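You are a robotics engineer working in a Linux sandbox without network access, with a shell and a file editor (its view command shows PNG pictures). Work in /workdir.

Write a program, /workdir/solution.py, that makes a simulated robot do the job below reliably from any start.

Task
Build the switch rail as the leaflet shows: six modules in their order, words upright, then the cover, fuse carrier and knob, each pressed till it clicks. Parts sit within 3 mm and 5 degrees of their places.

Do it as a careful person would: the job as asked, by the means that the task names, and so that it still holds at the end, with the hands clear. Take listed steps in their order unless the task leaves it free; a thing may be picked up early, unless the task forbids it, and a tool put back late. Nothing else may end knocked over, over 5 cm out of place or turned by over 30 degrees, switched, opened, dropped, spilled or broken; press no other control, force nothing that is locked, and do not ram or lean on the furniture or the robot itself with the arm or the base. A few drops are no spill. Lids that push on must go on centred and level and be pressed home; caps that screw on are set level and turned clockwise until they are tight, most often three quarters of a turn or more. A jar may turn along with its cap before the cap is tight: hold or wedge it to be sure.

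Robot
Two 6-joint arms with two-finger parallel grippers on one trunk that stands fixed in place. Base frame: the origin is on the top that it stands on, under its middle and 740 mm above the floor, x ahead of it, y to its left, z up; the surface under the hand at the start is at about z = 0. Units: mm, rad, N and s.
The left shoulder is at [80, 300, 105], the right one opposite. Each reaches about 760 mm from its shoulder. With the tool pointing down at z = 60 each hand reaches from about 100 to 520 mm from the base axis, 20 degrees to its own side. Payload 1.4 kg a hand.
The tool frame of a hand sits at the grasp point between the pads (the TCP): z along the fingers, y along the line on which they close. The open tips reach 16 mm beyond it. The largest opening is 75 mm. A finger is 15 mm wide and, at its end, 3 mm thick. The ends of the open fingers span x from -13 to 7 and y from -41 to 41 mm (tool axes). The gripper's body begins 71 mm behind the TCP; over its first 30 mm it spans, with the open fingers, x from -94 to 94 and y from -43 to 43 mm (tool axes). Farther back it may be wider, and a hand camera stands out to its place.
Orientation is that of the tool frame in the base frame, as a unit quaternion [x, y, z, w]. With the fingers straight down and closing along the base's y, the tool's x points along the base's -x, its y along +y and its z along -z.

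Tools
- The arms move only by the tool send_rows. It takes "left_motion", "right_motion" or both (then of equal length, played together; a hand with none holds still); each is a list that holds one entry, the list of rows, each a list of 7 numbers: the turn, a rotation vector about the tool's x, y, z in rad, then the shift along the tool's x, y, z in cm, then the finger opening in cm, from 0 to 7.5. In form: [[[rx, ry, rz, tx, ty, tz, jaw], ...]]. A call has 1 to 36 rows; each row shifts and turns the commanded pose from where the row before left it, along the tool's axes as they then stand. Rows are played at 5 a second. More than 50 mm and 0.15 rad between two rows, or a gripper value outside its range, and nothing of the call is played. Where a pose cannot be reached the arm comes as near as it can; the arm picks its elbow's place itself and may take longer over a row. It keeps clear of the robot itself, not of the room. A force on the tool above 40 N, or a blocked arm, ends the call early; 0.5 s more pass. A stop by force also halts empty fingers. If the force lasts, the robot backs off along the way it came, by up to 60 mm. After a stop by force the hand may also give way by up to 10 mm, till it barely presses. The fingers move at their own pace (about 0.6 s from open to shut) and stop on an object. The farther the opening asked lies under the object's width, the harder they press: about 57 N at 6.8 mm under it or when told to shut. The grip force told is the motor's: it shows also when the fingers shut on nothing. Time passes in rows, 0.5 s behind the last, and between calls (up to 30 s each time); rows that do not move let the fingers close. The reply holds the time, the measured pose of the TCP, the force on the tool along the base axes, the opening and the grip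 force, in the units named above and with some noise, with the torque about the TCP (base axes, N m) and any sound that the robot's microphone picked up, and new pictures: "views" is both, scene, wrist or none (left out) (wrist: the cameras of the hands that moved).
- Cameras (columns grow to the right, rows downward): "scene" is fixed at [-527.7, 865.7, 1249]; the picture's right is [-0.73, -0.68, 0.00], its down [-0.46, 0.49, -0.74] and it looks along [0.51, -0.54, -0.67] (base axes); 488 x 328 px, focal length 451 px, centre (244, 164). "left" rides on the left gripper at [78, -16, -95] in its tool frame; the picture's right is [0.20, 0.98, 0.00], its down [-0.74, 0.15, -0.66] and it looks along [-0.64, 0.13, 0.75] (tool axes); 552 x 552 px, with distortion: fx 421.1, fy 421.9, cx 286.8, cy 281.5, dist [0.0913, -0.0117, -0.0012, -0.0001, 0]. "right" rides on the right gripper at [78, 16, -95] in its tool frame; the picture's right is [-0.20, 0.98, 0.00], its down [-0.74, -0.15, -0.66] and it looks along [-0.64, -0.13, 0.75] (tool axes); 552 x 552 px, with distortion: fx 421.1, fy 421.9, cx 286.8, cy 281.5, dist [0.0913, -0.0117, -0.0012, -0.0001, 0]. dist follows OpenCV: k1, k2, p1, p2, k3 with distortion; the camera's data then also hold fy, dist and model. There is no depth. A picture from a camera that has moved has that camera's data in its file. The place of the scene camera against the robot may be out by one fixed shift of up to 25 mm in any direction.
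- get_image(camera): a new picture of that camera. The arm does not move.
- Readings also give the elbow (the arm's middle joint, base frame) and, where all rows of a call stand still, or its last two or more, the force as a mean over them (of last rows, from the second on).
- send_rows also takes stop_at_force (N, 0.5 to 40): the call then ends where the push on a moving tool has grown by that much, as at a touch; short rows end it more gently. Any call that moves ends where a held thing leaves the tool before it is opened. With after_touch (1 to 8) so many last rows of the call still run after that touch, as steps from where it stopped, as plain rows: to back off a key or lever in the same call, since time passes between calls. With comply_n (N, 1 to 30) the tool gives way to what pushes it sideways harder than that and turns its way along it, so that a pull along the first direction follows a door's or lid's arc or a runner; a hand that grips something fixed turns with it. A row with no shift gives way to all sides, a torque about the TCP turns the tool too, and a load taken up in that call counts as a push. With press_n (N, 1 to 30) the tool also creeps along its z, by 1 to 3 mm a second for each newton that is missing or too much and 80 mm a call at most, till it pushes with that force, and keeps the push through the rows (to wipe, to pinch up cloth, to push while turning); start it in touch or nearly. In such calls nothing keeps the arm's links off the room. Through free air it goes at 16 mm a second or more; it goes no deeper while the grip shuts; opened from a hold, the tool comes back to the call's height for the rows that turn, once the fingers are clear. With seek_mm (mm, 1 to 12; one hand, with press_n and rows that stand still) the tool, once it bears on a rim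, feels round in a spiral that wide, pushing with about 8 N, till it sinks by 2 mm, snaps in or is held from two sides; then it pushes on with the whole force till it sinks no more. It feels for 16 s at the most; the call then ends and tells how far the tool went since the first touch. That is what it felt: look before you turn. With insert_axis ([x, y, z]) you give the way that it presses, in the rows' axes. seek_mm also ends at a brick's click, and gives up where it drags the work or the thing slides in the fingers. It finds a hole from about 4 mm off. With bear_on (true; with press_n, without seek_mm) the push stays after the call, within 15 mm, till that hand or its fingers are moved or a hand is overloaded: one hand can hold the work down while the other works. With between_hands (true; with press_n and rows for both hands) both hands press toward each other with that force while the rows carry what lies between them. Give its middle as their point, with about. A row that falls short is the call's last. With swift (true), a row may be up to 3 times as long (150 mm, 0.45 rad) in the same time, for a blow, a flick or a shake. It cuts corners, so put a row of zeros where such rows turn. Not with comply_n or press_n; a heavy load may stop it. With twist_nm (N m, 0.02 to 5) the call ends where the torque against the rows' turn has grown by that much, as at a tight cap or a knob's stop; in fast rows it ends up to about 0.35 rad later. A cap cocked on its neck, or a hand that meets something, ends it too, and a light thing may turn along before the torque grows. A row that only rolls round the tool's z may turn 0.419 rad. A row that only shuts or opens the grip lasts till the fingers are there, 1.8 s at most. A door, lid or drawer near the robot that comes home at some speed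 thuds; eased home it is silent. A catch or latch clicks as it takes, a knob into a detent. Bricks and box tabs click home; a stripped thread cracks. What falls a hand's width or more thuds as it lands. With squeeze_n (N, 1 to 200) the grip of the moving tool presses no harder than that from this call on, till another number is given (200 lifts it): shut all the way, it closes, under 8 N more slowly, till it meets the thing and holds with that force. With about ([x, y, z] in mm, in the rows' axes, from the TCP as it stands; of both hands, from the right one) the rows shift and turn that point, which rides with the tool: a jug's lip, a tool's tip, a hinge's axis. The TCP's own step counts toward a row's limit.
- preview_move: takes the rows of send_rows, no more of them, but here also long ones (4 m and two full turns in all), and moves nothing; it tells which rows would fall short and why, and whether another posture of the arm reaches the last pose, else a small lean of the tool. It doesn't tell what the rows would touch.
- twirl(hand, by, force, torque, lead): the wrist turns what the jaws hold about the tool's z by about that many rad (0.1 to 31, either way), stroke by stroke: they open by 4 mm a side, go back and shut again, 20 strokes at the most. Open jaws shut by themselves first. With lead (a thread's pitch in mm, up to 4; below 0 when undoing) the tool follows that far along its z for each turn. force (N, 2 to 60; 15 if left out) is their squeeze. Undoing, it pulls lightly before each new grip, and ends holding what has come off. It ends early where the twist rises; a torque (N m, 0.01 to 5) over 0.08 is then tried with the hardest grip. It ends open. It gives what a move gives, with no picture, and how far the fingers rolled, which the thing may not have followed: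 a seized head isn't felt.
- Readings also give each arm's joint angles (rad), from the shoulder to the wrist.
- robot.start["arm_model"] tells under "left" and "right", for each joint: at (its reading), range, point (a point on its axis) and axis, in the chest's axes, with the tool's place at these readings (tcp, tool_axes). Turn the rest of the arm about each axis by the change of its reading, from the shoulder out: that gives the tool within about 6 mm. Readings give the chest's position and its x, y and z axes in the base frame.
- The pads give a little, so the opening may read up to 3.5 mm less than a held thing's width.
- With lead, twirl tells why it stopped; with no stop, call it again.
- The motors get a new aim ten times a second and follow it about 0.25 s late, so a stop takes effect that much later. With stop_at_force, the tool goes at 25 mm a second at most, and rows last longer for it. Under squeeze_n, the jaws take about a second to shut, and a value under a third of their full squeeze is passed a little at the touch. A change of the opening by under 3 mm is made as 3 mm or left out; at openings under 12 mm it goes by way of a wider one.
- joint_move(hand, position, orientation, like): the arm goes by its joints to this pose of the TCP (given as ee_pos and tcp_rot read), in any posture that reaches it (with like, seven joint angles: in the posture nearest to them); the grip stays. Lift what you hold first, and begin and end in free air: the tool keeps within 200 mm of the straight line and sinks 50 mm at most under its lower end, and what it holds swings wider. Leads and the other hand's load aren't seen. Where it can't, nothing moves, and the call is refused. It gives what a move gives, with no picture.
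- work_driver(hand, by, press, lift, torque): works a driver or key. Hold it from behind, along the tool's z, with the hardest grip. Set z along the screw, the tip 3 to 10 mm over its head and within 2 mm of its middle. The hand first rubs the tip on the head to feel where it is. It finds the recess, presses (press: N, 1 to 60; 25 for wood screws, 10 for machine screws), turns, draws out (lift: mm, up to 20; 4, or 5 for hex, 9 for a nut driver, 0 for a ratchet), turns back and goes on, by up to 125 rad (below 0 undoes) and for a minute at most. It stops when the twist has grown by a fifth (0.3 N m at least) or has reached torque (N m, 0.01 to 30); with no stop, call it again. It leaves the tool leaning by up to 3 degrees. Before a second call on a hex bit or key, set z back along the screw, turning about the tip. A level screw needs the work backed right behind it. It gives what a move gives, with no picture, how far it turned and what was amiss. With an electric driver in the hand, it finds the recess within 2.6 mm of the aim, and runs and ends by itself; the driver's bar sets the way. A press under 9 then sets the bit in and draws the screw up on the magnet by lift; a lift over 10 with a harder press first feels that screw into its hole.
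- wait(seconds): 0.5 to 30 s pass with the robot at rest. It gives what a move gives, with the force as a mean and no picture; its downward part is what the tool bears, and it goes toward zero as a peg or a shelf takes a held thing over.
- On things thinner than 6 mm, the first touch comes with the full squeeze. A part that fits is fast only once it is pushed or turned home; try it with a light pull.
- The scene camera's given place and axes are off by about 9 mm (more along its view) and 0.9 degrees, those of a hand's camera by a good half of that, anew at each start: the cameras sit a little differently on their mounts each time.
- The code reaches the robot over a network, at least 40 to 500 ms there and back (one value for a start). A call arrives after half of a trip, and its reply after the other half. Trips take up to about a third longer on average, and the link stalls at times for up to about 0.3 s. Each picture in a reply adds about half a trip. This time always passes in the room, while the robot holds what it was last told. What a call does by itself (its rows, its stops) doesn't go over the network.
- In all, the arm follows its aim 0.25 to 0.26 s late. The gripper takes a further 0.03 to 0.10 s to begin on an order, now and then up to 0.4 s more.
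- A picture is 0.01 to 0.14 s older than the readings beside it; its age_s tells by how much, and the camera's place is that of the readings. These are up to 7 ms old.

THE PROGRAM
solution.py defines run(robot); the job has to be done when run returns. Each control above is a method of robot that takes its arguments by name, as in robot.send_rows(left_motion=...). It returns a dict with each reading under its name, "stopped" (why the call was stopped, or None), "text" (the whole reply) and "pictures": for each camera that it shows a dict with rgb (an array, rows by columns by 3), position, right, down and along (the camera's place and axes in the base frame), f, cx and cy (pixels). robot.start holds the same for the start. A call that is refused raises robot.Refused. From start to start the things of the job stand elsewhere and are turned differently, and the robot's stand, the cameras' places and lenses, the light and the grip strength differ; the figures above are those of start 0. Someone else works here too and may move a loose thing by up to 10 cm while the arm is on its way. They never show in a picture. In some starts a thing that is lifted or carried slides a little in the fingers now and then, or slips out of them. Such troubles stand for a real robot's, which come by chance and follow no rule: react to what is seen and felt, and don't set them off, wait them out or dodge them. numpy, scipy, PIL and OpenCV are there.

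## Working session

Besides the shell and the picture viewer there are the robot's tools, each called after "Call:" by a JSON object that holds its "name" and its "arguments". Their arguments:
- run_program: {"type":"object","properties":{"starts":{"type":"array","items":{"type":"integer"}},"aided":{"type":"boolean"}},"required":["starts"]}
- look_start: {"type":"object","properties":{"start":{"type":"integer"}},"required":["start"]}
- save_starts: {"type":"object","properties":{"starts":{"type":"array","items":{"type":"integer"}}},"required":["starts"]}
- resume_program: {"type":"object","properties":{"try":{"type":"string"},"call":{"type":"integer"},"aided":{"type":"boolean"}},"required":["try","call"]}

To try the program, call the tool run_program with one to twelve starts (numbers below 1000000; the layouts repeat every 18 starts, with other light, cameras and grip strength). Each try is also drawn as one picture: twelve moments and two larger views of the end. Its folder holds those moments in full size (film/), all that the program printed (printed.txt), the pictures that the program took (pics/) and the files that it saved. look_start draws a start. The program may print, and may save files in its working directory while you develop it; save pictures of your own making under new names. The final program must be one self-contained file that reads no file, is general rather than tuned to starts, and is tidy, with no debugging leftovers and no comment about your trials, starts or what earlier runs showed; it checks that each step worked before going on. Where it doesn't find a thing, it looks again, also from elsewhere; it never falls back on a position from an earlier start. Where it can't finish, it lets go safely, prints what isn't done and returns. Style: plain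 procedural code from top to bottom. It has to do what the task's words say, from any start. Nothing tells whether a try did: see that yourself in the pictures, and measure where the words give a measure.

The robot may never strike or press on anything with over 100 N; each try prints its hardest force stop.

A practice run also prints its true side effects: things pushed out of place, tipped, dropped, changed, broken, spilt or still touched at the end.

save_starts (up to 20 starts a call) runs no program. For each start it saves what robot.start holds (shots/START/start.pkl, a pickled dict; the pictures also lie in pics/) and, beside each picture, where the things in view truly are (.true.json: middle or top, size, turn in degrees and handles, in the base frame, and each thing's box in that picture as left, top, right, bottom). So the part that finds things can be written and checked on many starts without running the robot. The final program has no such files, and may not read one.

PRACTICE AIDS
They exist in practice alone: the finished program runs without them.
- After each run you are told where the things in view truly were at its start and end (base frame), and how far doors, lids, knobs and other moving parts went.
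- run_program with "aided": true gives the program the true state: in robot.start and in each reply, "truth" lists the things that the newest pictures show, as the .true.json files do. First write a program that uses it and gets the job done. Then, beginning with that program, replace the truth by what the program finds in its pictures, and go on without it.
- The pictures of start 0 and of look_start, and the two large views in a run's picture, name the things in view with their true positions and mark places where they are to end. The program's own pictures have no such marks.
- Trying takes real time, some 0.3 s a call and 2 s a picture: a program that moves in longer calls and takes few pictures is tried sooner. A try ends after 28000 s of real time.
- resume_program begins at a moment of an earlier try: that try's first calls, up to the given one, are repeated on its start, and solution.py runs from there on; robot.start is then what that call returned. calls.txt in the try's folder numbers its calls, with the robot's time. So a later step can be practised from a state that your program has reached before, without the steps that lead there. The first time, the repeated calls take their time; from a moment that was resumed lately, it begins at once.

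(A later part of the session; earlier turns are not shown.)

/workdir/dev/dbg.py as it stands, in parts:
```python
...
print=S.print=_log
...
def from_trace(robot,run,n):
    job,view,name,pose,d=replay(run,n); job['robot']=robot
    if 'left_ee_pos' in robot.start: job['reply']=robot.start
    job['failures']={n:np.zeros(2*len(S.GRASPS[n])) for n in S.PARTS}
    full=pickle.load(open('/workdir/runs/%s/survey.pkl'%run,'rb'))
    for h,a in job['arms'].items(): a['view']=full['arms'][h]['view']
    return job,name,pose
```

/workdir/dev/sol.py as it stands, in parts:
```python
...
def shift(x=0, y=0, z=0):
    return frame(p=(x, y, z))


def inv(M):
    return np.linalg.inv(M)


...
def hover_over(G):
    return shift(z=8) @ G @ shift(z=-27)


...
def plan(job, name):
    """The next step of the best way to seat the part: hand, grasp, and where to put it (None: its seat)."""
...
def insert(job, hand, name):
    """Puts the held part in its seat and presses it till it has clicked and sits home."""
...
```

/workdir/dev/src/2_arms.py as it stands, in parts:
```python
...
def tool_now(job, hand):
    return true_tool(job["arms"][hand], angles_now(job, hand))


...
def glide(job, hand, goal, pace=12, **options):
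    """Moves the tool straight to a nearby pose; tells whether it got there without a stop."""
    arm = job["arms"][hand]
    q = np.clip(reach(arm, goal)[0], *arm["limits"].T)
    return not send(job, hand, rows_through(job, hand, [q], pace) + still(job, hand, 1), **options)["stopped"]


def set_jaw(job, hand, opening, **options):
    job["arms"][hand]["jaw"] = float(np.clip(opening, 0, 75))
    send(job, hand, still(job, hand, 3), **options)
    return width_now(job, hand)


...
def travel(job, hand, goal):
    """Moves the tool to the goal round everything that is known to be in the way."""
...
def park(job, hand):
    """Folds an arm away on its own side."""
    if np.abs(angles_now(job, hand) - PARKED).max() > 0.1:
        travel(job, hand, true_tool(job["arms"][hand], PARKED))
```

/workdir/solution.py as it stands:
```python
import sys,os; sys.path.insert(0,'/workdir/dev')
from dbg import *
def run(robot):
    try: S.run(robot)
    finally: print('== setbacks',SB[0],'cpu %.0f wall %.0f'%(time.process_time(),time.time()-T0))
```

Call:
{"name": "run_program", "arguments": {"starts": [30,31,32,33,34,35,55,43,57,60,63,64]}}

```text
start 30: the program ran to its end; ended at 1080 s after 609 calls; force stops 0; side effects: none; picture: runs/038_start30/film.png
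truly, at the start (base frame, mm): white fuse module middle [352.0, -262.0, 17.0], turned -13.0 degrees; red oven module middle [184.0, -153.0, 14.0], turned -15.0 degrees; blue fridge module middle [155.0, 33.0, 14.0], turned -2.0 degrees; green washer module middle [236.0, -392.0, 14.0], turned -135.0 degrees; yellow hood module middle [306.0, 230.0, 14.0], turned -107.0 degrees; grey dimmer module middle [228.0, 120.0, 14.0], turned 108.0 degrees; switch rail cover middle [382.0, -104.0, 4.0], turned 116.0 degrees; black fuse carrier middle [373.0, -362.0, 10.0], turned 8.0 degrees; dimmer knob middle [319.0, 88.0, 9.0], turned 46.0 degrees; rail housing carton middle [465.0, 410.0, 30.0], turned -92.0 degrees; switch rail leaflet middle [574.0, -97.0, 133.0], turned -90.0 degrees; rail module carton middle [465.0, -590.0, 30.0], turned -88.0 degrees
truly, at the end (base frame, mm): white fuse module middle [250.0, -13.0, 37.0], turned 90.0 degrees; red oven module middle [250.0, -44.0, 40.0], turned -90.0 degrees; blue fridge module middle [302.0, -313.0, 14.0], turned 105.0 degrees; green washer module middle [236.0, -392.0, 14.0], turned -135.0 degrees; yellow hood module middle [306.0, 230.0, 14.0], turned -107.0 degrees; grey dimmer module middle [228.0, 120.0, 14.0], turned 108.0 degrees; switch rail cover middle [382.0, -104.0, 4.0], turned 116.0 degrees; black fuse carrier middle [368.0, -359.0, 10.0], turned 6.0 degrees; dimmer knob middle [319.0, 88.0, 9.0], turned 46.0 degrees; rail housing carton middle [465.0, 410.0, 30.0], turned -92.0 degrees; rail module carton middle [465.0, -590.0, 30.0], turned -88.0 degrees
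Giving up: the blue fridge module could not be fitted.
Not fitted: blue fridge module, green washer module, yellow hood module, grey dimmer module, cover, fuse carrier, knob.
== setbacks 0 cpu 201 wall 1305

start 31: the program ran to its end; ended at 863 s after 489 calls; force stops 0; side effects: none; picture: runs/038_start31/film.png
truly, at the start (base frame, mm): white fuse module middle [482.0, -104.0, 17.0], turned 19.0 degrees; red oven module middle [410.0, -270.0, 14.0], turned -96.0 degrees; blue fridge module middle [190.0, -220.0, 14.0], turned 143.0 degrees; green washer module middle [203.0, -318.0, 14.0], turned -161.0 degrees; yellow hood module middle [226.0, -115.0, 14.0], turned 95.0 degrees; grey dimmer module middle [411.0, 89.0, 14.0], turned -3.0 degrees; switch rail cover middle [402.0, -79.0, 4.0], turned -92.0 degrees; black fuse carrier middle [407.0, -351.0, 10.0], turned 174.0 degrees; dimmer knob middle [247.0, 24.0, 9.0], turned -98.0 degrees; rail housing carton middle [515.0, 360.0, 30.0], turned -92.0 degrees; switch rail leaflet middle [618.0, -89.0, 133.0], turned -90.0 degrees; rail module carton middle [515.0, -640.0, 30.0], turned -88.0 degrees
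truly, at the end (base frame, mm): white fuse module middle [300.0, -62.0, 37.0], turned 90.0 degrees; red oven module middle [300.0, -93.0, 40.0], turned -90.0 degrees; blue fridge module middle [300.0, -125.0, 40.0], turned -90.0 degrees; green washer module middle [300.0, -155.0, 40.0], turned -90.0 degrees; yellow hood module middle [300.0, -186.0, 40.0], turned -90.0 degrees; grey dimmer module middle [300.0, -217.0, 43.0], turned -90.0 degrees; switch rail cover middle [300.0, -140.0, 48.0], turned -90.0 degrees; black fuse carrier middle [300.0, -62.0, 55.0], turned -90.0 degrees; dimmer knob middle [300.0, -217.0, 62.0], turned -134.0 degrees; rail housing carton middle [515.0, 360.0, 30.0], turned -92.0 degrees; rail module carton middle [515.0, -640.0, 30.0], turned -88.0 degrees
All nine parts are fitted.
== setbacks 0 cpu 159 wall 1170

start 32: the program ran to its end; ended at 1005 s after 500 calls; force stops 0; side effects: none; picture: runs/038_start32/film.png
truly, at the start (base frame, mm): white fuse module middle [274.0, -280.0, 17.0], turned 72.0 degrees; red oven module middle [223.0, -171.0, 14.0], turned -21.0 degrees; blue fridge module middle [115.0, 82.0, 14.0], turned -129.0 degrees; green washer module middle [318.0, -124.0, 14.0], turned 118.0 degrees; yellow hood module middle [372.0, 360.0, 14.0], turned -87.0 degrees; grey dimmer module middle [287.0, 262.0, 14.0], turned 10.0 degrees; switch rail cover middle [397.0, 129.0, 4.0], turned -90.0 degrees; black fuse carrier middle [107.0, -165.0, 10.0], turned -6.0 degrees; dimmer knob middle [481.0, 285.0, 9.0], turned -68.0 degrees; rail module carton middle [515.0, -440.0, 30.0], turned -88.0 degrees; rail housing carton middle [515.0, 560.0, 30.0], turned -92.0 degrees;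 switch rail leaflet middle [624.0, 60.0, 133.0], turned -90.0 degrees
truly, at the end (base frame, mm): white fuse module middle [300.0, 138.0, 37.0], turned -90.0 degrees; red oven module middle [300.0, 107.0, 40.0], turned -90.0 degrees; blue fridge module middle [300.0, 75.0, 40.0], turned -90.0 degrees; green washer module middle [300.0, 44.0, 40.0], turned -90.0 degrees; yellow hood module middle [300.0, 13.0, 40.0], turned -90.0 degrees; grey dimmer module middle [300.0, -18.0, 43.0], turned 90.0 degrees; switch rail cover middle [300.0, 60.0, 48.0], turned -90.0 degrees; black fuse carrier middle [300.0, 138.0, 55.0], turned -90.0 degrees; dimmer knob middle [300.0, -18.0, 62.0], turned -112.0 degrees; rail module carton middle [515.0, -440.0, 30.0], turned -88.0 degrees; rail housing carton middle [515.0, 560.0, 30.0], turned -92.0 degrees
All nine parts are fitted.
== setbacks 0 cpu 158 wall 1254

start 33: the program ran to its end; ended at 1134 s after 509 calls; force stops 0; side effects: none; picture: runs/038_start33/film.png
truly, at the start (base frame, mm): white fuse module middle [468.0, -205.0, 17.0], turned -151.0 degrees; red oven module middle [402.0, -228.0, 14.0], turned -87.0 degrees; blue fridge module middle [392.0, 181.0, 14.0], turned -175.0 degrees; green washer module middle [191.0, -180.0, 14.0], turned -3.0 degrees; yellow hood module middle [328.0, 255.0, 14.0], turned 70.0 degrees; switch rail cover middle [383.0, -59.0, 4.0], turned -90.0 degrees; black fuse carrier middle [217.0, -63.0, 10.0], turned -14.0 degrees; rail housing carton middle [515.0, 460.0, 30.0], turned -92.0 degrees; rail module carton middle [515.0, -540.0, 30.0], turned -88.0 degrees; switch rail leaflet middle [624.0, -40.0, 133.0], turned -90.0 degrees
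truly, at the end (base frame, mm): white fuse module middle [300.0, 38.0, 37.0], turned -90.0 degrees; red oven module middle [300.0, 6.0, 40.0], turned -90.0 degrees; blue fridge module middle [300.0, -25.0, 40.0], turned -90.0 degrees; green washer module middle [300.0, -56.0, 40.0], turned -90.0 degrees; yellow hood module middle [300.0, -87.0, 40.0], turned -90.0 degrees; grey dimmer module middle [300.0, -117.0, 43.0], turned -90.0 degrees; switch rail cover middle [300.0, -40.0, 48.0], turned -90.0 degrees; black fuse carrier middle [300.0, 38.0, 55.0], turned 89.0 degrees; dimmer knob middle [300.0, -117.0, 62.0], turned -123.0 degrees; rail housing carton middle [515.0, 460.0, 30.0], turned -92.0 degrees; rail module carton middle [515.0, -540.0, 30.0], turned -88.0 degrees
All nine parts are fitted.
== setbacks 1 cpu 137 wall 1236

start 34: the program ran to its end; ended at 977 s after 501 calls; force stops 0; side effects: none; picture: runs/038_start34/film.png
truly, at the start (base frame, mm): white fuse module middle [446.0, -270.0, 17.0], turned 105.0 degrees; red oven module middle [322.0, -267.0, 14.0], turned 30.0 degrees; blue fridge module middle [476.0, -113.0, 14.0], turned -15.0 degrees; green washer module middle [230.0, -69.0, 14.0], turned 159.0 degrees; yellow hood module middle [191.0, 3.0, 14.0], turned -134.0 degrees; grey dimmer module middle [349.0, 150.0, 14.0], turned -103.0 degrees; switch rail cover middle [389.0, -36.0, 4.0], turned -84.0 degrees; black fuse carrier middle [328.0, -206.0, 10.0], turned 48.0 degrees; dimmer knob middle [136.0, 190.0, 9.0], turned -140.0 degrees; rail housing carton middle [515.0, 460.0, 30.0], turned -92.0 degrees; rail module carton middle [515.0, -540.0, 30.0], turned -88.0 degrees; switch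 rail leaflet middle [616.0, -3.0, 133.0], turned -91.0 degrees
truly, at the end (base frame, mm): white fuse module middle [300.0, 37.0, 37.0], turned 90.0 degrees; red oven module middle [300.0, 7.0, 40.0], turned -90.0 degrees; blue fridge module middle [300.0, -24.0, 40.0], turned -90.0 degrees; green washer module middle [300.0, -55.0, 40.0], turned -90.0 degrees; yellow hood module middle [300.0, -87.0, 40.0], turned -89.0 degrees; grey dimmer module middle [300.0, -118.0, 43.0], turned 90.0 degrees; switch rail cover middle [300.0, -40.0, 48.0], turned -90.0 degrees; black fuse carrier middle [300.0, 37.0, 55.0], turned 91.0 degrees; dimmer knob middle [300.0, -118.0, 62.0], turned -34.0 degrees; rail housing carton middle [515.0, 460.0, 30.0], turned -92.0 degrees; rail module carton middle [515.0, -540.0, 30.0], turned -88.0 degrees
All nine parts are fitted.
== setbacks 1 cpu 148 wall 1201

start 35: the program ran to its end; ended at 1103 s after 609 calls; force stops 0; side effects: none; picture: runs/038_start35/film.png
truly, at the start (base frame, mm): white fuse module middle [409.0, -251.0, 17.0], turned -135.0 degrees; red oven module middle [201.0, 100.0, 14.0], turned 135.0 degrees; blue fridge module middle [378.0, 176.0, 14.0], turned -3.0 degrees; green washer module middle [304.0, -243.0, 14.0], turned 6.0 degrees; yellow hood module middle [366.0, 81.0, 14.0], turned 153.0 degrees; grey dimmer module middle [288.0, 200.0, 14.0], turned 137.0 degrees; switch rail cover middle [435.0, -87.0, 4.0], turned -105.0 degrees; black fuse carrier middle [229.0, -66.0, 10.0], turned -7.0 degrees; dimmer knob middle [108.0, 99.0, 9.0], turned 6.0 degrees; rail housing carton middle [515.0, 460.0, 30.0], turned -92.0 degrees; rail module carton middle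 [515.0, -540.0, 30.0], turned -88.0 degrees; switch rail leaflet middle [613.0, -15.0, 133.0], turned -91.0 degrees
truly, at the end (base frame, mm): white fuse module middle [300.0, 37.0, 36.0], turned -90.0 degrees; red oven module middle [300.0, 7.0, 40.0], turned -90.0 degrees; blue fridge module middle [300.0, -25.0, 40.0], turned -90.0 degrees; green washer module middle [300.0, -56.0, 40.0], turned -90.0 degrees; yellow hood module middle [300.0, -87.0, 40.0], turned -90.0 degrees; grey dimmer module middle [300.0, -117.0, 43.0], turned 90.0 degrees; switch rail cover middle [300.0, -40.0, 48.0], turned -90.0 degrees; black fuse carrier middle [300.0, 37.0, 55.0], turned 90.0 degrees; rail housing carton middle [515.0, 460.0, 30.0], turned -92.0 degrees; rail module carton middle [515.0, -540.0, 30.0], turned -88.0 degrees
All nine parts are fitted.
== setbacks 1 cpu 125 wall 1288

start 55: the program ran to its end; ended at 984 s after 322 calls; force stops 0; side effects: none; picture: runs/038_start55/film.png
truly, at the start (base frame, mm): white fuse module middle [200.0, -219.0, 17.0], turned -67.0 degrees; red oven module middle [339.0, -268.0, 14.0], turned 97.0 degrees; blue fridge module middle [378.0, 190.0, 14.0], turned -49.0 degrees; green washer module middle [271.0, -337.0, 14.0], turned -115.0 degrees; yellow hood module middle [319.0, 55.0, 14.0], turned -169.0 degrees; grey dimmer module middle [187.0, 20.0, 14.0], turned -99.0 degrees; switch rail cover middle [343.0, -113.0, 4.0], turned -86.0 degrees; black fuse carrier middle [159.0, -64.0, 10.0], turned 84.0 degrees; dimmer knob middle [240.0, 182.0, 9.0], turned -106.0 degrees; rail module carton middle [465.0, -490.0, 30.0], turned -88.0 degrees; switch rail leaflet middle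 [551.0, -121.0, 133.0], turned -97.0 degrees; rail housing carton middle [465.0, 510.0, 30.0], turned -92.0 degrees
truly, at the end (base frame, mm): white fuse module middle [250.0, 88.0, 37.0], turned 90.0 degrees; red oven module middle [250.0, 57.0, 40.0], turned -90.0 degrees; green washer module middle [271.0, -337.0, 14.0], turned -115.0 degrees; yellow hood module middle [319.0, 55.0, 14.0], turned -169.0 degrees; grey dimmer module middle [187.0, 20.0, 14.0], turned -99.0 degrees; switch rail cover middle [343.0, -113.0, 4.0], turned -86.0 degrees; black fuse carrier middle [159.0, -64.0, 10.0], turned 84.0 degrees; dimmer knob middle [240.0, 182.0, 9.0], turned -106.0 degrees; rail module carton middle [465.0, -490.0, 30.0], turned -88.0 degrees; rail housing carton middle [465.0, 510.0, 30.0], turned -92.0 degrees
Giving up: not in sight: blue fridge module.
Not fitted: blue fridge module, green washer module, yellow hood module, grey dimmer module, cover, fuse carrier, knob.
== setbacks 3 cpu 169 wall 1084

start 43: the program ran to its end; ended at 1407 s after 626 calls; force stops 0; side effects: none; picture: runs/038_start43/film.png
truly, at the start (base frame, mm): white fuse module middle [390.0, -131.0, 17.0], turned 137.0 degrees; red oven module middle [145.0, -224.0, 14.0], turned 35.0 degrees; blue fridge module middle [235.0, 140.0, 14.0], turned -35.0 degrees; green washer module middle [140.0, -139.0, 14.0], turned 161.0 degrees; yellow hood module middle [401.0, 331.0, 14.0], turned -131.0 degrees; grey dimmer module middle [365.0, 52.0, 14.0], turned -39.0 degrees; switch rail cover middle [370.0, -268.0, 4.0], turned 173.0 degrees; black fuse carrier middle [350.0, -378.0, 10.0], turned -21.0 degrees; dimmer knob middle [436.0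, 67.0, 9.0], turned -21.0 degrees; rail housing carton middle [515.0, 460.0, 30.0], turned -92.0 degrees; rail module carton middle [515.0, -540.0, 30.0], turned -88.0 degrees; switch rail leaflet middle [624.0, -40.0, 133.0], turned -90.0 degrees
truly, at the end (base frame, mm): white fuse module middle [300.0, 37.0, 37.0], turned -90.0 degrees; red oven module middle [300.0, 7.0, 40.0], turned -90.0 degrees; blue fridge module middle [300.0, -24.0, 40.0], turned -90.0 degrees; green washer module middle [300.0, -56.0, 40.0], turned -90.0 degrees; yellow hood module middle [300.0, -87.0, 40.0], turned -90.0 degrees; grey dimmer module middle [300.0, -118.0, 43.0], turned -90.0 degrees; switch rail cover middle [300.0, -40.0, 48.0], turned -90.0 degrees; black fuse carrier middle [300.0, 37.0, 55.0], turned -91.0 degrees; dimmer knob middle [355.0, -152.0, 14.0], turned 89.0 degrees; rail housing carton middle [515.0, 460.0, 30.0], turned -92.0 degrees; rail module carton middle [515.0, -540.0, 30.0], turned -88.0 degrees
==  carton [21.1 -2.9 -1.2]
Giving up: not in sight: knob.
Not fitted: knob.
== setbacks 3 cpu 241 wall 1558

start 57: the program ran to its end; ended at 1176 s after 547 calls; force stops 0; side effects: none; picture: runs/038_start57/film.png
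truly, at the start (base frame, mm): white fuse module middle [381.0, -259.0, 17.0], turned 132.0 degrees; blue fridge module middle [405.0, 213.0, 14.0], turned -147.0 degrees; green washer module middle [190.0, 131.0, 14.0], turned -170.0 degrees; yellow hood module middle [248.0, 247.0, 14.0], turned -103.0 degrees; grey dimmer module middle [279.0, 419.0, 14.0], turned 75.0 degrees; switch rail cover middle [438.0, 51.0, 4.0], turned 97.0 degrees; black fuse carrier middle [205.0, 56.0, 10.0], turned 42.0 degrees; dimmer knob middle [200.0, 362.0, 9.0], turned -27.0 degrees; rail module carton middle [515.0, -440.0, 30.0], turned -88.0 degrees; rail housing carton middle [515.0, 560.0, 30.0], turned -92.0 degrees; switch rail leaflet middle [624.0, 60.0, 133.0], turned -90.0 degrees
truly, at the end (base frame, mm): red oven module middle [300.0, 107.0, 40.0], turned -90.0 degrees; blue fridge module middle [300.0, 76.0, 40.0], turned -90.0 degrees; green washer module middle [300.0, 45.0, 40.0], turned -90.0 degrees; yellow hood module middle [300.0, 14.0, 40.0], turned -90.0 degrees; grey dimmer module middle [300.0, -18.0, 43.0], turned 90.0 degrees; switch rail cover middle [300.0, 60.0, 48.0], turned 90.0 degrees; black fuse carrier middle [301.0, 138.0, 55.0], turned -90.0 degrees; dimmer knob middle [300.0, -18.0, 62.0], turned -46.0 degrees; rail module carton middle [515.0, -440.0, 30.0], turned -88.0 degrees; rail housing carton middle [515.0, 560.0, 30.0], turned -92.0 degrees
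All nine parts are fitted.
== setbacks 1 cpu 181 wall 1397

start 60: the program ran to its end; ended at 1302 s after 537 calls; force stops 0; side effects: none; picture: runs/038_start60/film.png
truly, at the start (base frame, mm): white fuse module middle [335.0, -371.0, 17.0], turned 97.0 degrees; red oven module middle [139.0, -191.0, 14.0], turned -43.0 degrees; blue fridge module middle [401.0, 138.0, 14.0], turned -19.0 degrees; green washer module middle [316.0, -305.0, 14.0], turned -15.0 degrees; yellow hood module middle [368.0, -12.0, 14.0], turned 99.0 degrees; grey dimmer module middle [271.0, 322.0, 14.0], turned -91.0 degrees; switch rail cover middle [466.0, -101.0, 4.0], turned 89.0 degrees; black fuse carrier middle [383.0, -108.0, 10.0], turned -10.0 degrees; dimmer knob middle [483.0, 238.0, 9.0], turned -91.0 degrees; rail module carton middle [515.0, -490.0, 30.0], turned -88.0 degrees; rail housing carton middle [515.0, 510.0, 30.0], turned -92.0 degrees; switch rail leaflet middle [624.0, 10.0, 133.0], turned -90.0 degrees
truly, at the end (base frame, mm): white fuse module middle [300.0, 88.0, 37.0], turned -90.0 degrees; red oven module middle [300.0, 57.0, 40.0], turned -90.0 degrees; blue fridge module middle [300.0, 25.0, 40.0], turned -90.0 degrees; green washer module middle [300.0, -6.0, 40.0], turned -90.0 degrees; yellow hood module middle [300.0, -37.0, 40.0], turned -90.0 degrees; grey dimmer module middle [300.0, -68.0, 43.0], turned -89.0 degrees; switch rail cover middle [300.0, 10.0, 48.0], turned 90.0 degrees; black fuse carrier middle [301.0, 88.0, 55.0], turned -90.0 degrees; dimmer knob middle [300.0, -68.0, 62.0], turned 84.0 degrees; rail module carton middle [515.0, -490.0, 30.0], turned -88.0 degrees; rail housing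 carton middle [515.0, 510.0, 30.0], turned -92.0 degrees
All nine parts are fitted.
== setbacks 1 cpu 182 wall 1462

start 63: the program ran to its end; ended at 1093 s after 570 calls; force stops 0; side effects: none; picture: runs/038_start63/film.png
truly, at the start (base frame, mm): white fuse module middle [165.0, -173.0, 17.0], turned -96.0 degrees; red oven module middle [288.0, -293.0, 14.0], turned -74.0 degrees; blue fridge module middle [309.0, 343.0, 14.0], turned 73.0 degrees; green washer module middle [366.0, -189.0, 14.0], turned 107.0 degrees; yellow hood module middle [347.0, 242.0, 14.0], turned -16.0 degrees; grey dimmer module middle [241.0, -113.0, 14.0], turned 151.0 degrees; switch rail cover middle [406.0, 46.0, 4.0], turned -93.0 degrees; black fuse carrier middle [157.0, -34.0, 10.0], turned 70.0 degrees; dimmer knob middle [303.0, 126.0, 9.0], turned 57.0 degrees; rail housing carton middle [515.0, 460.0, 30.0], turned -92.0 degrees; rail module carton middle [515.0, -540.0, 30.0], turned -88.0 degrees; switch rail leaflet middle [608.0, -49.0, 133.0], turned -93.0 degrees
truly, at the end (base frame, mm): white fuse module middle [300.0, 38.0, 37.0], turned 90.0 degrees; red oven module middle [300.0, 7.0, 40.0], turned -90.0 degrees; blue fridge module middle [300.0, -24.0, 40.0], turned -90.0 degrees; green washer module middle [300.0, -56.0, 40.0], turned -90.0 degrees; yellow hood module middle [300.0, -87.0, 40.0], turned -90.0 degrees; grey dimmer module middle [300.0, -118.0, 43.0], turned -90.0 degrees; switch rail cover middle [300.0, -40.0, 48.0], turned -90.0 degrees; black fuse carrier middle [300.0, 38.0, 55.0], turned 90.0 degrees; rail module carton middle [515.0, -540.0, 30.0], turned -88.0 degrees; rail housing carton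 middle [515.0, 460.0, 30.0], turned -92.0 degrees
All nine parts are fitted.
== setbacks 3 cpu 146 wall 1254

start 64: the program ran to its end; ended at 1152 s after 520 calls; force stops 0; side effects: none; picture: runs/038_start64/film.png
truly, at the start (base frame, mm): white fuse module middle [234.0, -344.0, 17.0], turned 11.0 degrees; red oven module middle [152.0, -441.0, 14.0], turned -121.0 degrees; blue fridge module middle [448.0, 141.0, 14.0], turned 169.0 degrees; green washer module middle [287.0, -261.0, 14.0], turned 180.0 degrees; yellow hood module middle [288.0, 254.0, 14.0], turned -7.0 degrees; grey dimmer module middle [132.0, 164.0, 14.0], turned 68.0 degrees; switch rail cover middle [358.0, -27.0, 4.0], turned -78.0 degrees; black fuse carrier middle [195.0, -57.0, 10.0], turned -39.0 degrees; dimmer knob middle [153.0, 44.0, 9.0], turned 120.0 degrees; rail housing carton middle [465.0, 410.0, 30.0], turned -92.0 degrees; switch rail leaflet middle [553.0, -157.0, 133.0], turned -87.0 degrees; rail module carton middle [465.0, -590.0, 30.0], turned -88.0 degrees
truly, at the end (base frame, mm): grey dimmer module middle [250.0, -167.0, 43.0], turned -90.0 degrees; switch rail cover middle [250.0, -90.0, 48.0], turned -90.0 degrees; rail housing carton middle [465.0, 410.0, 30.0], turned -92.0 degrees; rail module carton middle [465.0, -590.0, 30.0], turned -88.0 degrees; switch rail leaflet middle [553.0, -157.0, 133.0], turned -87.0 degrees
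All nine parts are fitted.
== setbacks 2 cpu 163 wall 1339
```

```bash
cd /workdir/dev; F(){ grep -v "^$" | sed 's/p([^)]*)s[0-9.]* snap\([0-9]*\) d[-0-9.]* /ok\1/g' | cut -c1-330; }; python3 lg.py 038_start30 038_start55 038_start43 | F
```

```text
##### 038_start30
white r w32 t0 (353,-265)>seat c0.0; ok21| t286.8
red r w46 t37 (207,-155) c1.4; red r w32 t0 (406,-285)>seat c0.0; ok23| t365.6
blue r w46 t15 (181,35) c1.2; blue r w46 t0 (299,-296) c0.0; blue r w46 t0 (299,-295) c0.0; blue r w46 t0 (298,-296) c0.0; blue r w46 t0 (299,-295) c0.0; blue r w46 t0 (299,-295) c0.0; blue r w46 t0 (298,-295) c0.0; blue r w46 t0 (300,-297) c0.0; blue r w46 t0 (299,-296) c0.0; blue r w46 t0 (299,-296) c0.0; blue r w46 t0 (299,-2
    Giving up: the blue fridge module could not be fitted.
    Not fitted: blue fridge module, green washer module, yellow hood module, grey dimmer module, cover, fuse carrier, knob.
    == setbacks 0 cpu 201 wall 1305
##### 038_start55
white r w46 t23 (200,-220) c0.6; white l w32 t0 (412,87)>seat c0.1; ok22| t393.4
red r w46 t23 (336,-249) c0.1; red l w46 t45 (406,68) c0.5; 
    t480 None stopped in row 7 (left hand): the held thing left the tool; the commanded pose is now the measured one [-0.3, 0.3, -0.4]
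    Trying again: the left hand did not get there (stopped in row 7 (left hand): the held thing left the tool; the commanded pose is now the measured one)
    SLIP red oven module at [300.49 292.25  62.37] after 14.0 s
red l w46 t0 (314,313) c0.0; 
    word 3.33 11.79 slant 0.54
    Trying again: the red oven module lies the other way round.
red l w46 t0 (315,312) c0.0; red l w46 t45 (302,317) c0.8; red l w32 t0 (291,334)>seat c0.0; ok21| t631.0
blue l w46 t45 (391,174) c0.6; 
    t657 None stopped in row 22 (left hand): the held thing left the tool; the commanded pose is now the measured one [-0.9, 0.4, -0.2]
    Trying again: the left hand did not get there (stopped in row 22 (left hand): the held thing left the tool; the commanded pose is now the measured one
    SLIP blue fridge module at [414.12 193.11  83.39] after 8.5 s
    Giving up: not in sight: blue fridge module.
    Not fitted: blue fridge module, green washer module, yellow hood module, grey dimmer module, cover, fuse carrier, knob.
    == setbacks 3 cpu 169 wall 1084
##### 038_start43
    ==  carton [21.1 -2.9 -1.2]
white r w32 t0 (391,-132)>seat c0.1; 
    32 t288 r white  steady edges=0.13 moved=[0.0 -0.0 0.0 -0.0 -0.0 -0.0] w=30.80
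    33 t292 r white  load edges=0.89 e0=0.16 e1=0.89 paints=0.94 moved=[-0.1 -0.0 4.3 0.1 -1.9 -0.2] w=30.80
[short:joint 4 at its end (1 is at the shoulder]ok21| t312.6
red r w46 t30 (162,-214) c4.5; red l w46 t45 (440,-167) c0.5; red l w32 t0 (275,268)>seat c0.3; ok18| t427.4
blue l w46 t37 (252,128) c1.8; [short:the arm would meet the robot's body; short by 12.0 mm and 0.][short:the arm would meet the robot's body; short by 11.0 mm and 0.][short:the arm would meet the robot's body; short by 12.0 mm and 0.][short:the arm would meet the robot's body; short by 11.0 mm and 0.][unsettled   3.04  -4.17 -1
    Trying again: the left hand does not get there.
blue l w46 t8 (251,127) c0.1; blue l w46 t37 (241,191) c0.4; blue l w32 t0 (244,209)>seat c0.0; ok17| t553.0
green r w46 t15 (124,-134) c0.1; green r w46 t37 (125,-76) c0.3; 
    86 t627 r green  track sure=0.54 shown=1 moved=[-0.3 -0.9 1.4 -0.0 0.5 -2.0]
green r w32 t0 (218,-388)>seat c0.1; ok20| t671.5
yellow l w46 t23 (387,317) c0.2; yellow l w46 t37 (402,260) c0.6; 
    put [ 3.95 -6.5   1.49 -1.78 -1.18 -0.1 ] [-1.1, 1.3, -0.1]
yellow r w32 t0 (446,-153)>seat c0.1; ok22| t793.6
grey l w46 t0 (383,37) c3.8; grey l w46 t37 (411,158) c0.6; grey r w32 t0 (429,-167)>seat c0.1; ok21
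    134 t921 r grey d seat edges=0.43 off=[-0.0 -0.0 -0.0 0.0 0.0 0.0]
| t920.6
cover r w58 t0 (372,-270)>seat c0.0; p(-2.1,-0.2,0.8)s-0.8 snap20 d-4.3 | t959.7
fuse r w27 t0 (351,-379) c0.0; fuse l w27 t0 (155,89)>seat c0.1; ok20| t1037.5
knob r w27 t30 (438,69) c0.2; knob r w27 t0 (407,-285)>seat c0.0; 
    165 t1091 r knob track sure=0.00 shown=1 moved=[0.0 0.0 0.0 0.0 0.0 0.0]
    Trying again: the knob is not where it was.
knob r w27 t0 (466,-305)>seat c0.0; 
    t1130 None stopped in row 23 (right hand): the held thing left the tool; the commanded pose is now the measured one [-0.1, 0.2, -0.3]
    Trying again: the right hand did not get there (stopped in row 23 (right hand): the held thing left the tool; the commanded pose is now the measured o
    SLIP knob at [ 375.14 -134.08  109.23] after 9.2 s
    Giving up: not in sight: knob.
    Not fitted: knob.
    == setbacks 3 cpu 241 wall 1558
```

```bash
cd /workdir/dev; grep -A12 "PLAN blue" ../runs/038_start30/log.txt | sed -n 8,34p | cut -c1-200; echo; sed -n '/SLIP blue/,$p' ../runs/038_start55/log.txt | cut -c1-170 | head -30; echo;  sed -n '/SLIP knob/,$p' ../runs/038_start43/log.txt | cut -c1-170 | head -30; ls ../runs/038_start55 ../runs/038_start55/pics | tail -22 | tr '\n' ' '
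```

```text
 45 t405 r blue f track sure=0.91 shown=1 moved=[-0.6 0.8 0.0 -0.8 -0.1 0.1]
PLAN blue fridge module right 46 60 tilt 0 [ 298.82 -296.3 ] -> (array([ 300.09, -296.67]), np.float64(0.0)) c0.0
 46 t411 r blue f track sure=0.89 shown=1 moved=[-0.8 -0.4 -0.2 -0.6 0.1 -0.2]
 47 t414 r blue f track sure=0.86 shown=1 moved=[0.6 0.4 -0.6 -0.2 -0.2 0.0]
    closed 45.1 [ 0.12  1.31  0.37 -0.17 -0.26  0.07]
 48 t420 r blue f load edges=0.98 e0=0.98 e1=0.99 paints=0.94 moved=[-0.8 0.1 -0.6 -0.0 0.0 0.1] w=45.10
    t425 None stopped in row 3 (right hand): the force on the tool changed by as much as was asked; the commanded pose now l [0.6, 0.4, 1.0]
    put [ 0.11  0.68 -0.93  0.13 -0.06  0.27] [0.6, 0.4, 1.0]
 49 t428 r blue f track sure=0.92 shown=1 moved=[-1.2 1.0 0.0 -0.6 0.1 -0.1]
PLAN blue fridge module right 46 60 tilt 0 [ 298.99 -294.97] -> (array([ 300.09, -296.67]), np.float64(0.0)) c0.0
 50 t433 r blue f track sure=0.90 shown=1 moved=[0.5 -0.2 0.0 -0.6 0.1 0.1]
 51 t437 r blue f track sure=0.84 shown=1 moved=[0.5 -0.7 -0.7 -0.3 -0.1 -0.1]
    closed 45.1 [-0.95  0.71  0.52 -0.35 -0.38  0.01]
 52 t443 r blue f load edges=0.99 e0=0.99 e1=0.98 paints=0.93 moved=[-0.3 0.1 -0.3 -0.0 -0.0 0.1] w=45.10
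    t448 None stopped in row 3 (right hand): the force on the tool changed by as much as was asked; the commanded pose now l [1.0, -0.2, -0.2]
    put [-0.75  0.2  -0.83 -0.04  0.2   0.07] [1.0, -0.2, -0.2]
 53 t451 r blue f track sure=0.92 shown=1 moved=[-1.1 0.6 -0.1 -0.6 0.1 -0.3]
PLAN blue fridge module right 46 60 tilt 0 [ 298.34 -295.84] -> (array([ 300.09, -296.67]), np.float64(0.0)) c0.0
 54 t456 r blue f track sure=0.89 shown=1 moved=[-0.0 -0.3 0.0 -0.6 0.1 -0.0]
 55 t460 r blue f track sure=0.87 shown=1 moved=[0.8 0.3 -0.8 -0.2 -0.2 0.2]
    closed 45.1 [ 0.46  0.72  0.26 -0.2  -0.19 -0.23]
 56 t466 r blue f load edges=0.98 e0=0.98 e1=0.98 paints=0.93 moved=[-0.4 0.0 -0.3 -0.0 -0.0 0.0] w=45.10
    t471 None stopped in row 3 (right hand): the force on the tool changed by as much as was asked; the commanded pose now l [-0.2, 0.3, 0.3]
    put [-0.51  0.1  -1.    0.08  0.02  0.14] [-0.2, 0.3, 0.3]
 57 t474 r blue f track sure=0.88 shown=1 moved=[-0.8 1.1 -0.1 -0.5 0.0 0.1]
PLAN blue fridge module right 46 60 tilt 0 [ 298.79 -295.46] -> (array([ 300.09, -296.67]), np.float64(0.0)) c0.0
 58 t479 r blue f track sure=0.88 shown=1 moved=[-0.2 0.1 -0.0 -0.5 0.0 0.1]

    SLIP blue fridge module at [414.12 193.11  83.39] after 8.5 s
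 67 t665 l blue f spot sure=0.81 shown=0.19 at=[544.9 79.7 11.2] label=blue fridge module
 68 t673 l blue f spot sure=0.46 shown=1 at=[546.6 80.2 11.1] label=blue fridge module
 69 t878 r grey d stock sure=0.57 shown=0.84 moved=[1.8 2.7 -2.5 1.1 -0.5 -0.7]
 70 t936 r grey d spot sure=0.48 shown=0.91 at=[103.4 -598.7 33.3] label=blue fridge module
 71 t951 r grey d stock sure=0.49 shown=1 moved=[-0.1 -2.5 1.1 0.5 -0.5 0.5]
 72 t951 r fuse c stock sure=0.93 shown=1 moved=[1.7 -5.8 8.1 -0.0 0.0 1.3]
 73 t966 l white  spot sure=0.48 shown=1 at=[430.4 639.6 0.0] label=blue fridge module
Giving up: not in sight: blue fridge module.
Not fitted: blue fridge module, green washer module, yellow hood module, grey dimmer module, cover, fuse carrier, knob.
== setbacks 3 cpu 169 wall 1084

    SLIP knob at [ 375.14 -134.08  109.23] after 9.2 s
171 t1138 r knob spot sure=0.44 shown=0.81 at=[359.5 -153.6 0.1] label=knob
172 t1343 l knob spot sure=0.55 shown=0.42 at=[353.7 -152.7 -0.1] label=knob
173 t1346 l knob spot sure=0.43 shown=1 at=[358.9 -152.9 0.1] label=knob
Giving up: not in sight: knob.
Not fitted: knob.
== setbacks 3 cpu 241 wall 1558
338_right.json 338_right.png 342_left.json 342_left.png 346_right.json 346_right.png 349_left.json 349_left.png 351_left.json 351_left.png 353_left.json 353_left.png 356_right.json 356_right.png 358_right.json 358_right.png 361_right.json 361_right.png 364_right.json 364_right.png 367_left.json 367_left.png 
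```

```bash
cd /workdir/dev; cat mont.py crop.py zoom.py | head -50; ls ../runs/038_start55/tr | grep -E "^06[5-9]"; python3 mont.py v/a.png 2 1 ../runs/038_start55/tr/067*.jpg ../runs/038_start55/tr/068*.jpg
```

```text
import sys,cv2,numpy as np,glob,os
# usage: mont.py out cols scale files...
out,cols,sc=sys.argv[1],int(sys.argv[2]),float(sys.argv[3])
ims=[]
for f in sys.argv[4:]:
    im=cv2.imread(f)
    if 'left' in f or 'right' in f: im=im[::-1,::-1].copy()
    im=cv2.resize(im,None,fx=sc,fy=sc,interpolation=cv2.INTER_CUBIC if sc>1 else cv2.INTER_AREA)
    cv2.putText(im,os.path.basename(f)[:-4],(4,16),0,0.55,(0,255,255),1)
    ims.append(im)
H=max(i.shape[0] for i in ims);W=max(i.shape[1] for i in ims)
ims=[cv2.copyMakeBorder(i,0,H-i.shape[0],0,W-i.shape[1],0) for i in ims]
while len(ims)%cols: ims.append(ims[0]*0)
cv2.imwrite(out,np.vstack([np.hstack(ims[i:i+cols]) for i in range(0,len(ims),cols)]))
import sys,cv2,numpy as np,os
# crop.py cols scale half files.. : centre crop (around the fingertips) of flipped hand pictures -> dev/v/a.png
cols,sc,half=int(sys.argv[1]),float(sys.argv[2]),int(sys.argv[3]); ims=[]
for f in sys.argv[4:]:
    im=cv2.imread(f); im=im[max(0,245-half):245+half,max(0,287-half):287+half][::-1,::-1].copy()
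    im=cv2.resize(im,None,fx=sc,fy=sc,interpolation=cv2.INTER_CUBIC if sc>1 else cv2.INTER_AREA)
    cv2.putText(im,os.path.basename(f)[:-4],(4,14),0,0.5,(0,255,255),1); ims.append(im)
while len(ims)%cols: ims.append(ims[0]*0)
cv2.imwrite('/workdir/dev/v/a.png',np.vstack([np.hstack(ims[i:i+cols]) for i in range(0,len(ims),cols)]))
from dbg import *
import sys,glob
# zoom.py cols scale half pkl.. : zoomed overlay (flipped) around the traced part; append :r for raw
cols,sc,half=int(sys.argv[1]),int(sys.argv[2]),int(sys.argv[3]); ims=[]
for f in sys.argv[4:]:
    raw=f.endswith(':r'); o=pickle.load(open(f.split(':')[0],'rb')); v=o['view']
    pcs=S.rail_pieces(dict(seated=o['seated'])) if o['name']=='rail' else S.SHAPES[o['name']]
    im=cv2.resize(v['rgb'],None,fx=sc,fy=sc,interpolation=cv2.INTER_CUBIC)
    im=(255*(im/255.)**.7).astype(np.uint8)
    if not raw:
        P,D=S.edge_samples(pcs,.8); idx,px,*_=S.visible_edges(v,pcs,S.inv(o['camera'])@o['pose'],P,D,v['free'],0)
        for u in px: cv2.circle(im,tuple(np.round((u+.5)*sc-.5).astype(int)),1,(255,0,255),-1)
    c=S.project(v['K'],S.apply(S.inv(o['camera'])@o['pose'],S.middle_of(pcs))) if o['name'] not in('rail',S.COVER) else np.array([287,270])
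    c=np.clip(c.astype(int),half,552-half)
    im=im[(c[1]-half)*sc:(c[1]+half)*sc,(c[0]-half)*sc:(c[0]+half)*sc][::-1,::-1,::-1].copy()
    cv2.putText(im,f.split('/')[-1],(4,14),0,0.5,(0,255,255),1); ims.append(im)
while len(ims)%cols: ims.append(ims[0]*0)
cv2.imwrite('/workdir/dev/v/a.png',np.vstack([np.hstack(ims[i:i+cols]) for i in range(0,len(ims),cols)]))
065.pkl
065_left_track.jpg
066.pkl
066_left_track.jpg
067.pkl
067_left_spot.jpg
068.pkl
068_left_spot.jpg
069.pkl
069_right_stock.jpg
```

View /workdir/dev/v/a.png

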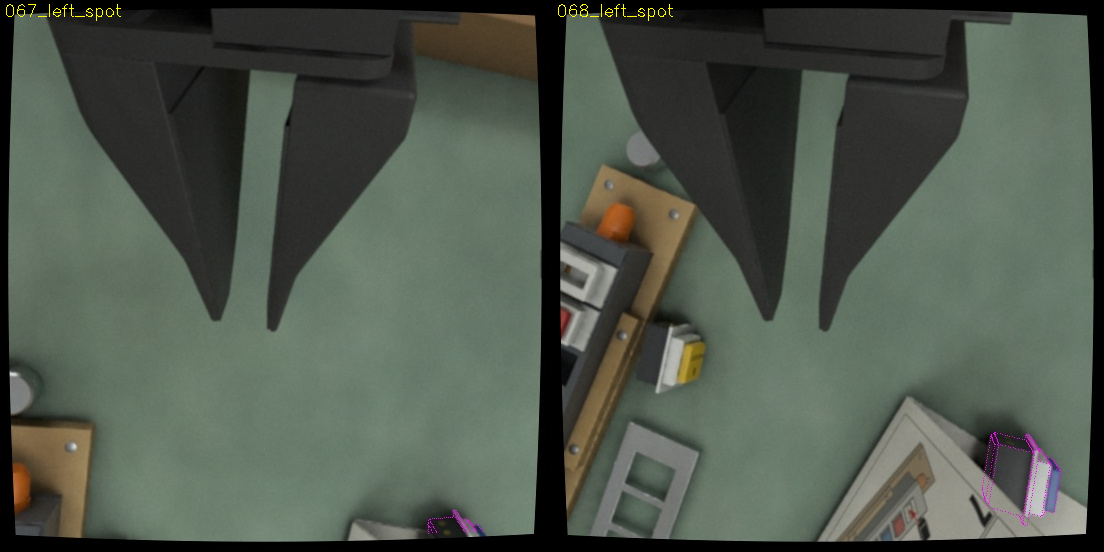

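```bash
cd /workdir/runs; python3 - <<'E'
import glob,re,numpy as np
for f in sorted(glob.glob('03[78]*/log.txt')):
    L=open(f).read().split('\n'); picks=sum('closed' in l for l in L); print(f[:11],'picks',picks,'slides',[ (re.search(r'\d+ t\d+ . (\w+)',l)[1],re.search(r'moved=(\[.*?\])',l)[1]) for l in L if ' load ' in l and max(abs(float(x)) for x in re.search(r'moved=\[(.*?)\]',l)[1].split())>2.5])
    for i,l in enumerate(L):
        if 'SLIP' in l:
            p=[x for x in L[:i] if x.startswith('PLAN')][-1]; n=[x for x in L[i:] if ' spot ' in x][:1]
            print('    ',re.sub(r'array|np.float64| module|[()]','',p[5:])[:100],'|',l.split(' at ')[1],'|',n and n[0].split('at=')[1][:22])
E
```

```text
037_start41 picks 19 slides []
     green washer right 46 60 tilt 37 [ 382.13 -362.05] -> [ 410., -360.], 1.0 c1.3 | [ 394.92 -358.44  106.92] after 5.5 s | [399.8 -238.9 10.8] la
     green washer right 32 46 tilt 0 [ 410.4  -360.59] -> seat c0.5 | [ 410.81 -357.9    68.18] after 4.0 s | [401.8 -360.4 0.1] lab
037_start58 picks 24 slides []
     red oven right 32 46 tilt 0 [ 215.32 -432.91] -> seat c0.0 | [ 310.11 -385.04   91.04] after 6.7 s | [343.0 -431.0 10.5] la
     blue fridge right 46 60 tilt 45 [383.65 -86.11] -> [ 380., -105.], 1.0 c0.5 | [329.95 -49.47 142.71] after 7.4 s | [448.8 -21.8 10.6] lab
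038_start30 picks 33 slides []
038_start31 picks 18 slides []
038_start32 picks 18 slides []
038_start33 picks 19 slides []
038_start34 picks 19 slides [('white', '[0.0 0.0 4.1 0.3 -1.9 0.1]')]
038_start35 picks 16 slides []
038_start43 picks 21 slides [('white', '[-0.1 -0.0 4.3 0.1 -1.9 -0.2]')]
     knob right 27 41 tilt 0 [ 466.13 -304.68] -> seat c0.0 | [ 375.14 -134.08  109.23] after 9.2 s | [359.5 -153.6 0.1] lab
038_start55 picks 8 slides []
     red oven left 46 60 tilt 45 [405.66  68.45] -> [305., 270.], 1.0 c0.5 | [300.49 292.25  62.37] after 14.0 s | [314.3 309.7 11.2] lab
     blue fridge left 46 60 tilt 45 [390.69 173.85] -> [395., 165.], 1.0 c0.6 | [414.12 193.11  83.39] after 8.5 s | [544.9 79.7 11.2] labe
038_start57 picks 21 slides [('green', '[-0.8 0.1 1.8 -0.6 -5.3 0.6]')]
     fuse carrier left 27 41 tilt 0 [206.58  55.14] -> seat c0.4 | [289.01 138.55 111.29] after 7.8 s | [106.9 157.4 8.1] labe
038_start60 picks 20 slides []
038_start63 picks 19 slides []
038_start64 picks 19 slides []
```

```bash
cd /workdir/runs/038_start55; awk '$0~/t.? ?=? ?6[45][0-9]\./' calls.txt | cut -c1-170 | head -20; tail -3 calls.txt | cut -c1-200; grep -A8 "PLAN blue" log.txt | cut -c1-160
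```

```text
320 966.5 s send_rows
321 967.0 s get_image
322 984.0 s send_rows
PLAN blue fridge module left 46 60 tilt 45 [390.69 173.85] -> (array([395., 165.]), np.float64(1.0)) c0.6
 65 t640 l blue f track sure=0.83 shown=1 moved=[-0.2 1.9 -0.5 0.1 0.2 0.1]
 66 t643 l blue f track sure=0.81 shown=1 moved=[0.5 -1.8 -1.0 0.1 0.0 -0.7]
    closed 45.1 [-0.04 -0.6   0.21  0.12  0.17  0.32]
    t657 None stopped in row 22 (left hand): the held thing left the tool; the commanded pose is now the measured one [-0.9, 0.4, -0.2]
Trying again: the left hand did not get there (stopped in row 22 (left hand): the held thing left the tool; the commanded pose is now the measured one).
checkpoint sb3 t 656.8 cpu 97 wall 800
    SLIP blue fridge module at [414.12 193.11  83.39] after 8.5 s
 67 t665 l blue f spot sure=0.81 shown=0.19 at=[544.9 79.7 11.2] label=blue fridge module
```

```bash
cd /workdir/runs/038_start55; awk '$2>632 && $2<662' calls.txt | tr '\n' ';'; echo; ls /workdir/runs/037_start41/*.pkl | xargs -n1 basename | tr '\n' ' '; cat /workdir/runs/034_start45/solution.py 2>/dev/null | head -30; ls /workdir/runs/034_start45
```

```text
233 639.8 s send_rows;234 640.2 s get_image;235 643.2 s send_rows;236 643.6 s get_image;237 645.5 s send_rows;238 646.8 s send_rows;239 648.1 s send_rows;240 649.8 s send_rows;241 651.6 s send_rows;242 656.8 s send_rows;243 658.3 s send_rows;244 660.8 s send_rows;
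c0.pkl c1.pkl c2.pkl c3.pkl c4.pkl c5.pkl c6.pkl c7.pkl c8.pkl sb1.pkl sb3.pkl sb4.pkl survey.pkl import sys,os; sys.path.insert(0,'/workdir/dev')
from dbg import *
import builtins
def run(robot):
    job=restore(robot,'029_start45/survey'); rng=np.random.default_rng(1); out=[]
    S.send(job,'left',S.still(job,'left',1))
    for hand in S.HANDS: S.park(job,hand)
    for hand in S.HANDS:
        arm=job['arms'][hand]; sg=1 if hand=='left' else -1
        S.travel(job,hand,S.frame(S.spin(2,-sg*.8)@S.DOWN,(300,sg*200,110)))
        A=S.read_pose(job['reply'],hand); n=0
        while n<450:
            p=np.array([rng.uniform(30,260),sg*rng.uniform(-330,420),rng.uniform(15,70)])
            az=np.arctan2(*(p-arm['points'][0])[1::-1])
            G=S.frame(S.spin(2,az+rng.normal(0,.8))@S.DOWN@S.spin(1,rng.uniform(-.8,.6)*(rng.random()<.7)),p)
            q,m=S.solve(arm,G); m=min(m,np.minimum(q-arm['limits'][:,0],arm['limits'][:,1]-q).min())
            if m<.02 or S.clearance(G,S.hand_balls(40),S.trunk_blocks(job))<-15: continue
            D=S.inv(A)@G; t=robot.preview_move(**{hand+'_motion':[[[*map(float,S.rotvec(D[:3,:3])),*map(float,D[:3,3]/10),4.0]]]})['text']
            out.append((hand,q,G,t)); n+=1
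        S.park(job,hand)
    pickle.dump(out,open('/workdir/dev/prev.pkl','wb')); builtins.print(out[0][3][:300])
calls.txt
film
film.png
printed.txt
solution.py
```

```bash
cd /workdir; cat > dev/x_slip.py <<'E'
import sys,os; sys.path.insert(0,'/workdir/dev')
from dbg import *
from builtins import print
SQ=15
def run(robot):
    job,name,pose=from_trace(robot,'038_start55',66); S.trace=lambda *a,**k:0
    hand,grasp,target=S.plan(job,name); arm=job['arms'][hand]; print(hand,grasp['width'],target[:3,3])
    held=S.inv(S.tool_now(job,hand))@pose
    w=S.set_jaw(job,hand,0,squeeze_n=SQ); w=S.set_jaw(job,hand,0); print(w,job['reply']['left_grip_force'])
    arm['load']=dict(name=name,pose=held,width=w,grasp=grasp); del job['loose'][name]
    try:
        S.glide(job,hand,S.hover_over(S.tool_now(job,hand)))
        S.travel(job,hand,S.hover_over(target@S.inv(held)))
    except S.Setback as e: print(e)
    print(S.tool_now(job,hand)[:3,2:].T,job['reply']['t'],job['reply'].get('heard')); robot.wait(seconds=2)
    S.glide(job,hand,S.shift(z=80)@S.tool_now(job,hand)); S.park(job,hand)
E
cp dev/x_slip.py solution.py
```

```text
(no output)
```

Call:
{"name": "resume_program", "arguments": {"try": "038_start55", "call": 238}}

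```text
start 55: the program ran to its end; ended at 670 s after 7 calls; force stops 0; side effects: none; picture: runs/039_start55/film.png
truly, at the start (base frame, mm): white fuse module middle [200.0, -219.0, 17.0], turned -67.0 degrees; red oven module middle [339.0, -268.0, 14.0], turned 97.0 degrees; blue fridge module middle [378.0, 190.0, 14.0], turned -49.0 degrees; green washer module middle [271.0, -337.0, 14.0], turned -115.0 degrees; yellow hood module middle [319.0, 55.0, 14.0], turned -169.0 degrees; grey dimmer module middle [187.0, 20.0, 14.0], turned -99.0 degrees; switch rail cover middle [343.0, -113.0, 4.0], turned -86.0 degrees; black fuse carrier middle [159.0, -64.0, 10.0], turned 84.0 degrees; dimmer knob middle [240.0, 182.0, 9.0], turned -106.0 degrees; rail module carton middle [465.0, -490.0, 30.0], turned -88.0 degrees; switch rail leaflet middle [551.0, -121.0, 133.0], turned -97.0 degrees; rail housing carton middle [465.0, 510.0, 30.0], turned -92.0 degrees
truly, at the end (base frame, mm): white fuse module middle [250.0, 88.0, 37.0], turned 90.0 degrees; red oven module middle [250.0, 57.0, 40.0], turned -90.0 degrees; blue fridge module middle [581.0, 73.0, 17.0], turned 42.0 degrees; green washer module middle [271.0, -337.0, 14.0], turned -115.0 degrees; yellow hood module middle [319.0, 55.0, 14.0], turned -169.0 degrees; grey dimmer module middle [187.0, 20.0, 14.0], turned -99.0 degrees; switch rail cover middle [343.0, -113.0, 4.0], turned -86.0 degrees; black fuse carrier middle [159.0, -64.0, 10.0], turned 84.0 degrees; dimmer knob middle [240.0, 182.0, 9.0], turned -106.0 degrees; rail module carton middle [465.0, -490.0, 30.0], turned -88.0 degrees; rail housing carton middle [465.0, 510.0, 30.0], turned -92.0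 degrees
left 46 [395. 165.   0.]
45.4 12.3
the left hand did not get there (stopped in row 23 (left hand): the held thing left the tool; the commanded pose is now the measured one)
[[ -0.06  -0.6   -0.8 ]
 [409.84 188.29  75.38]] 660.7 None
```

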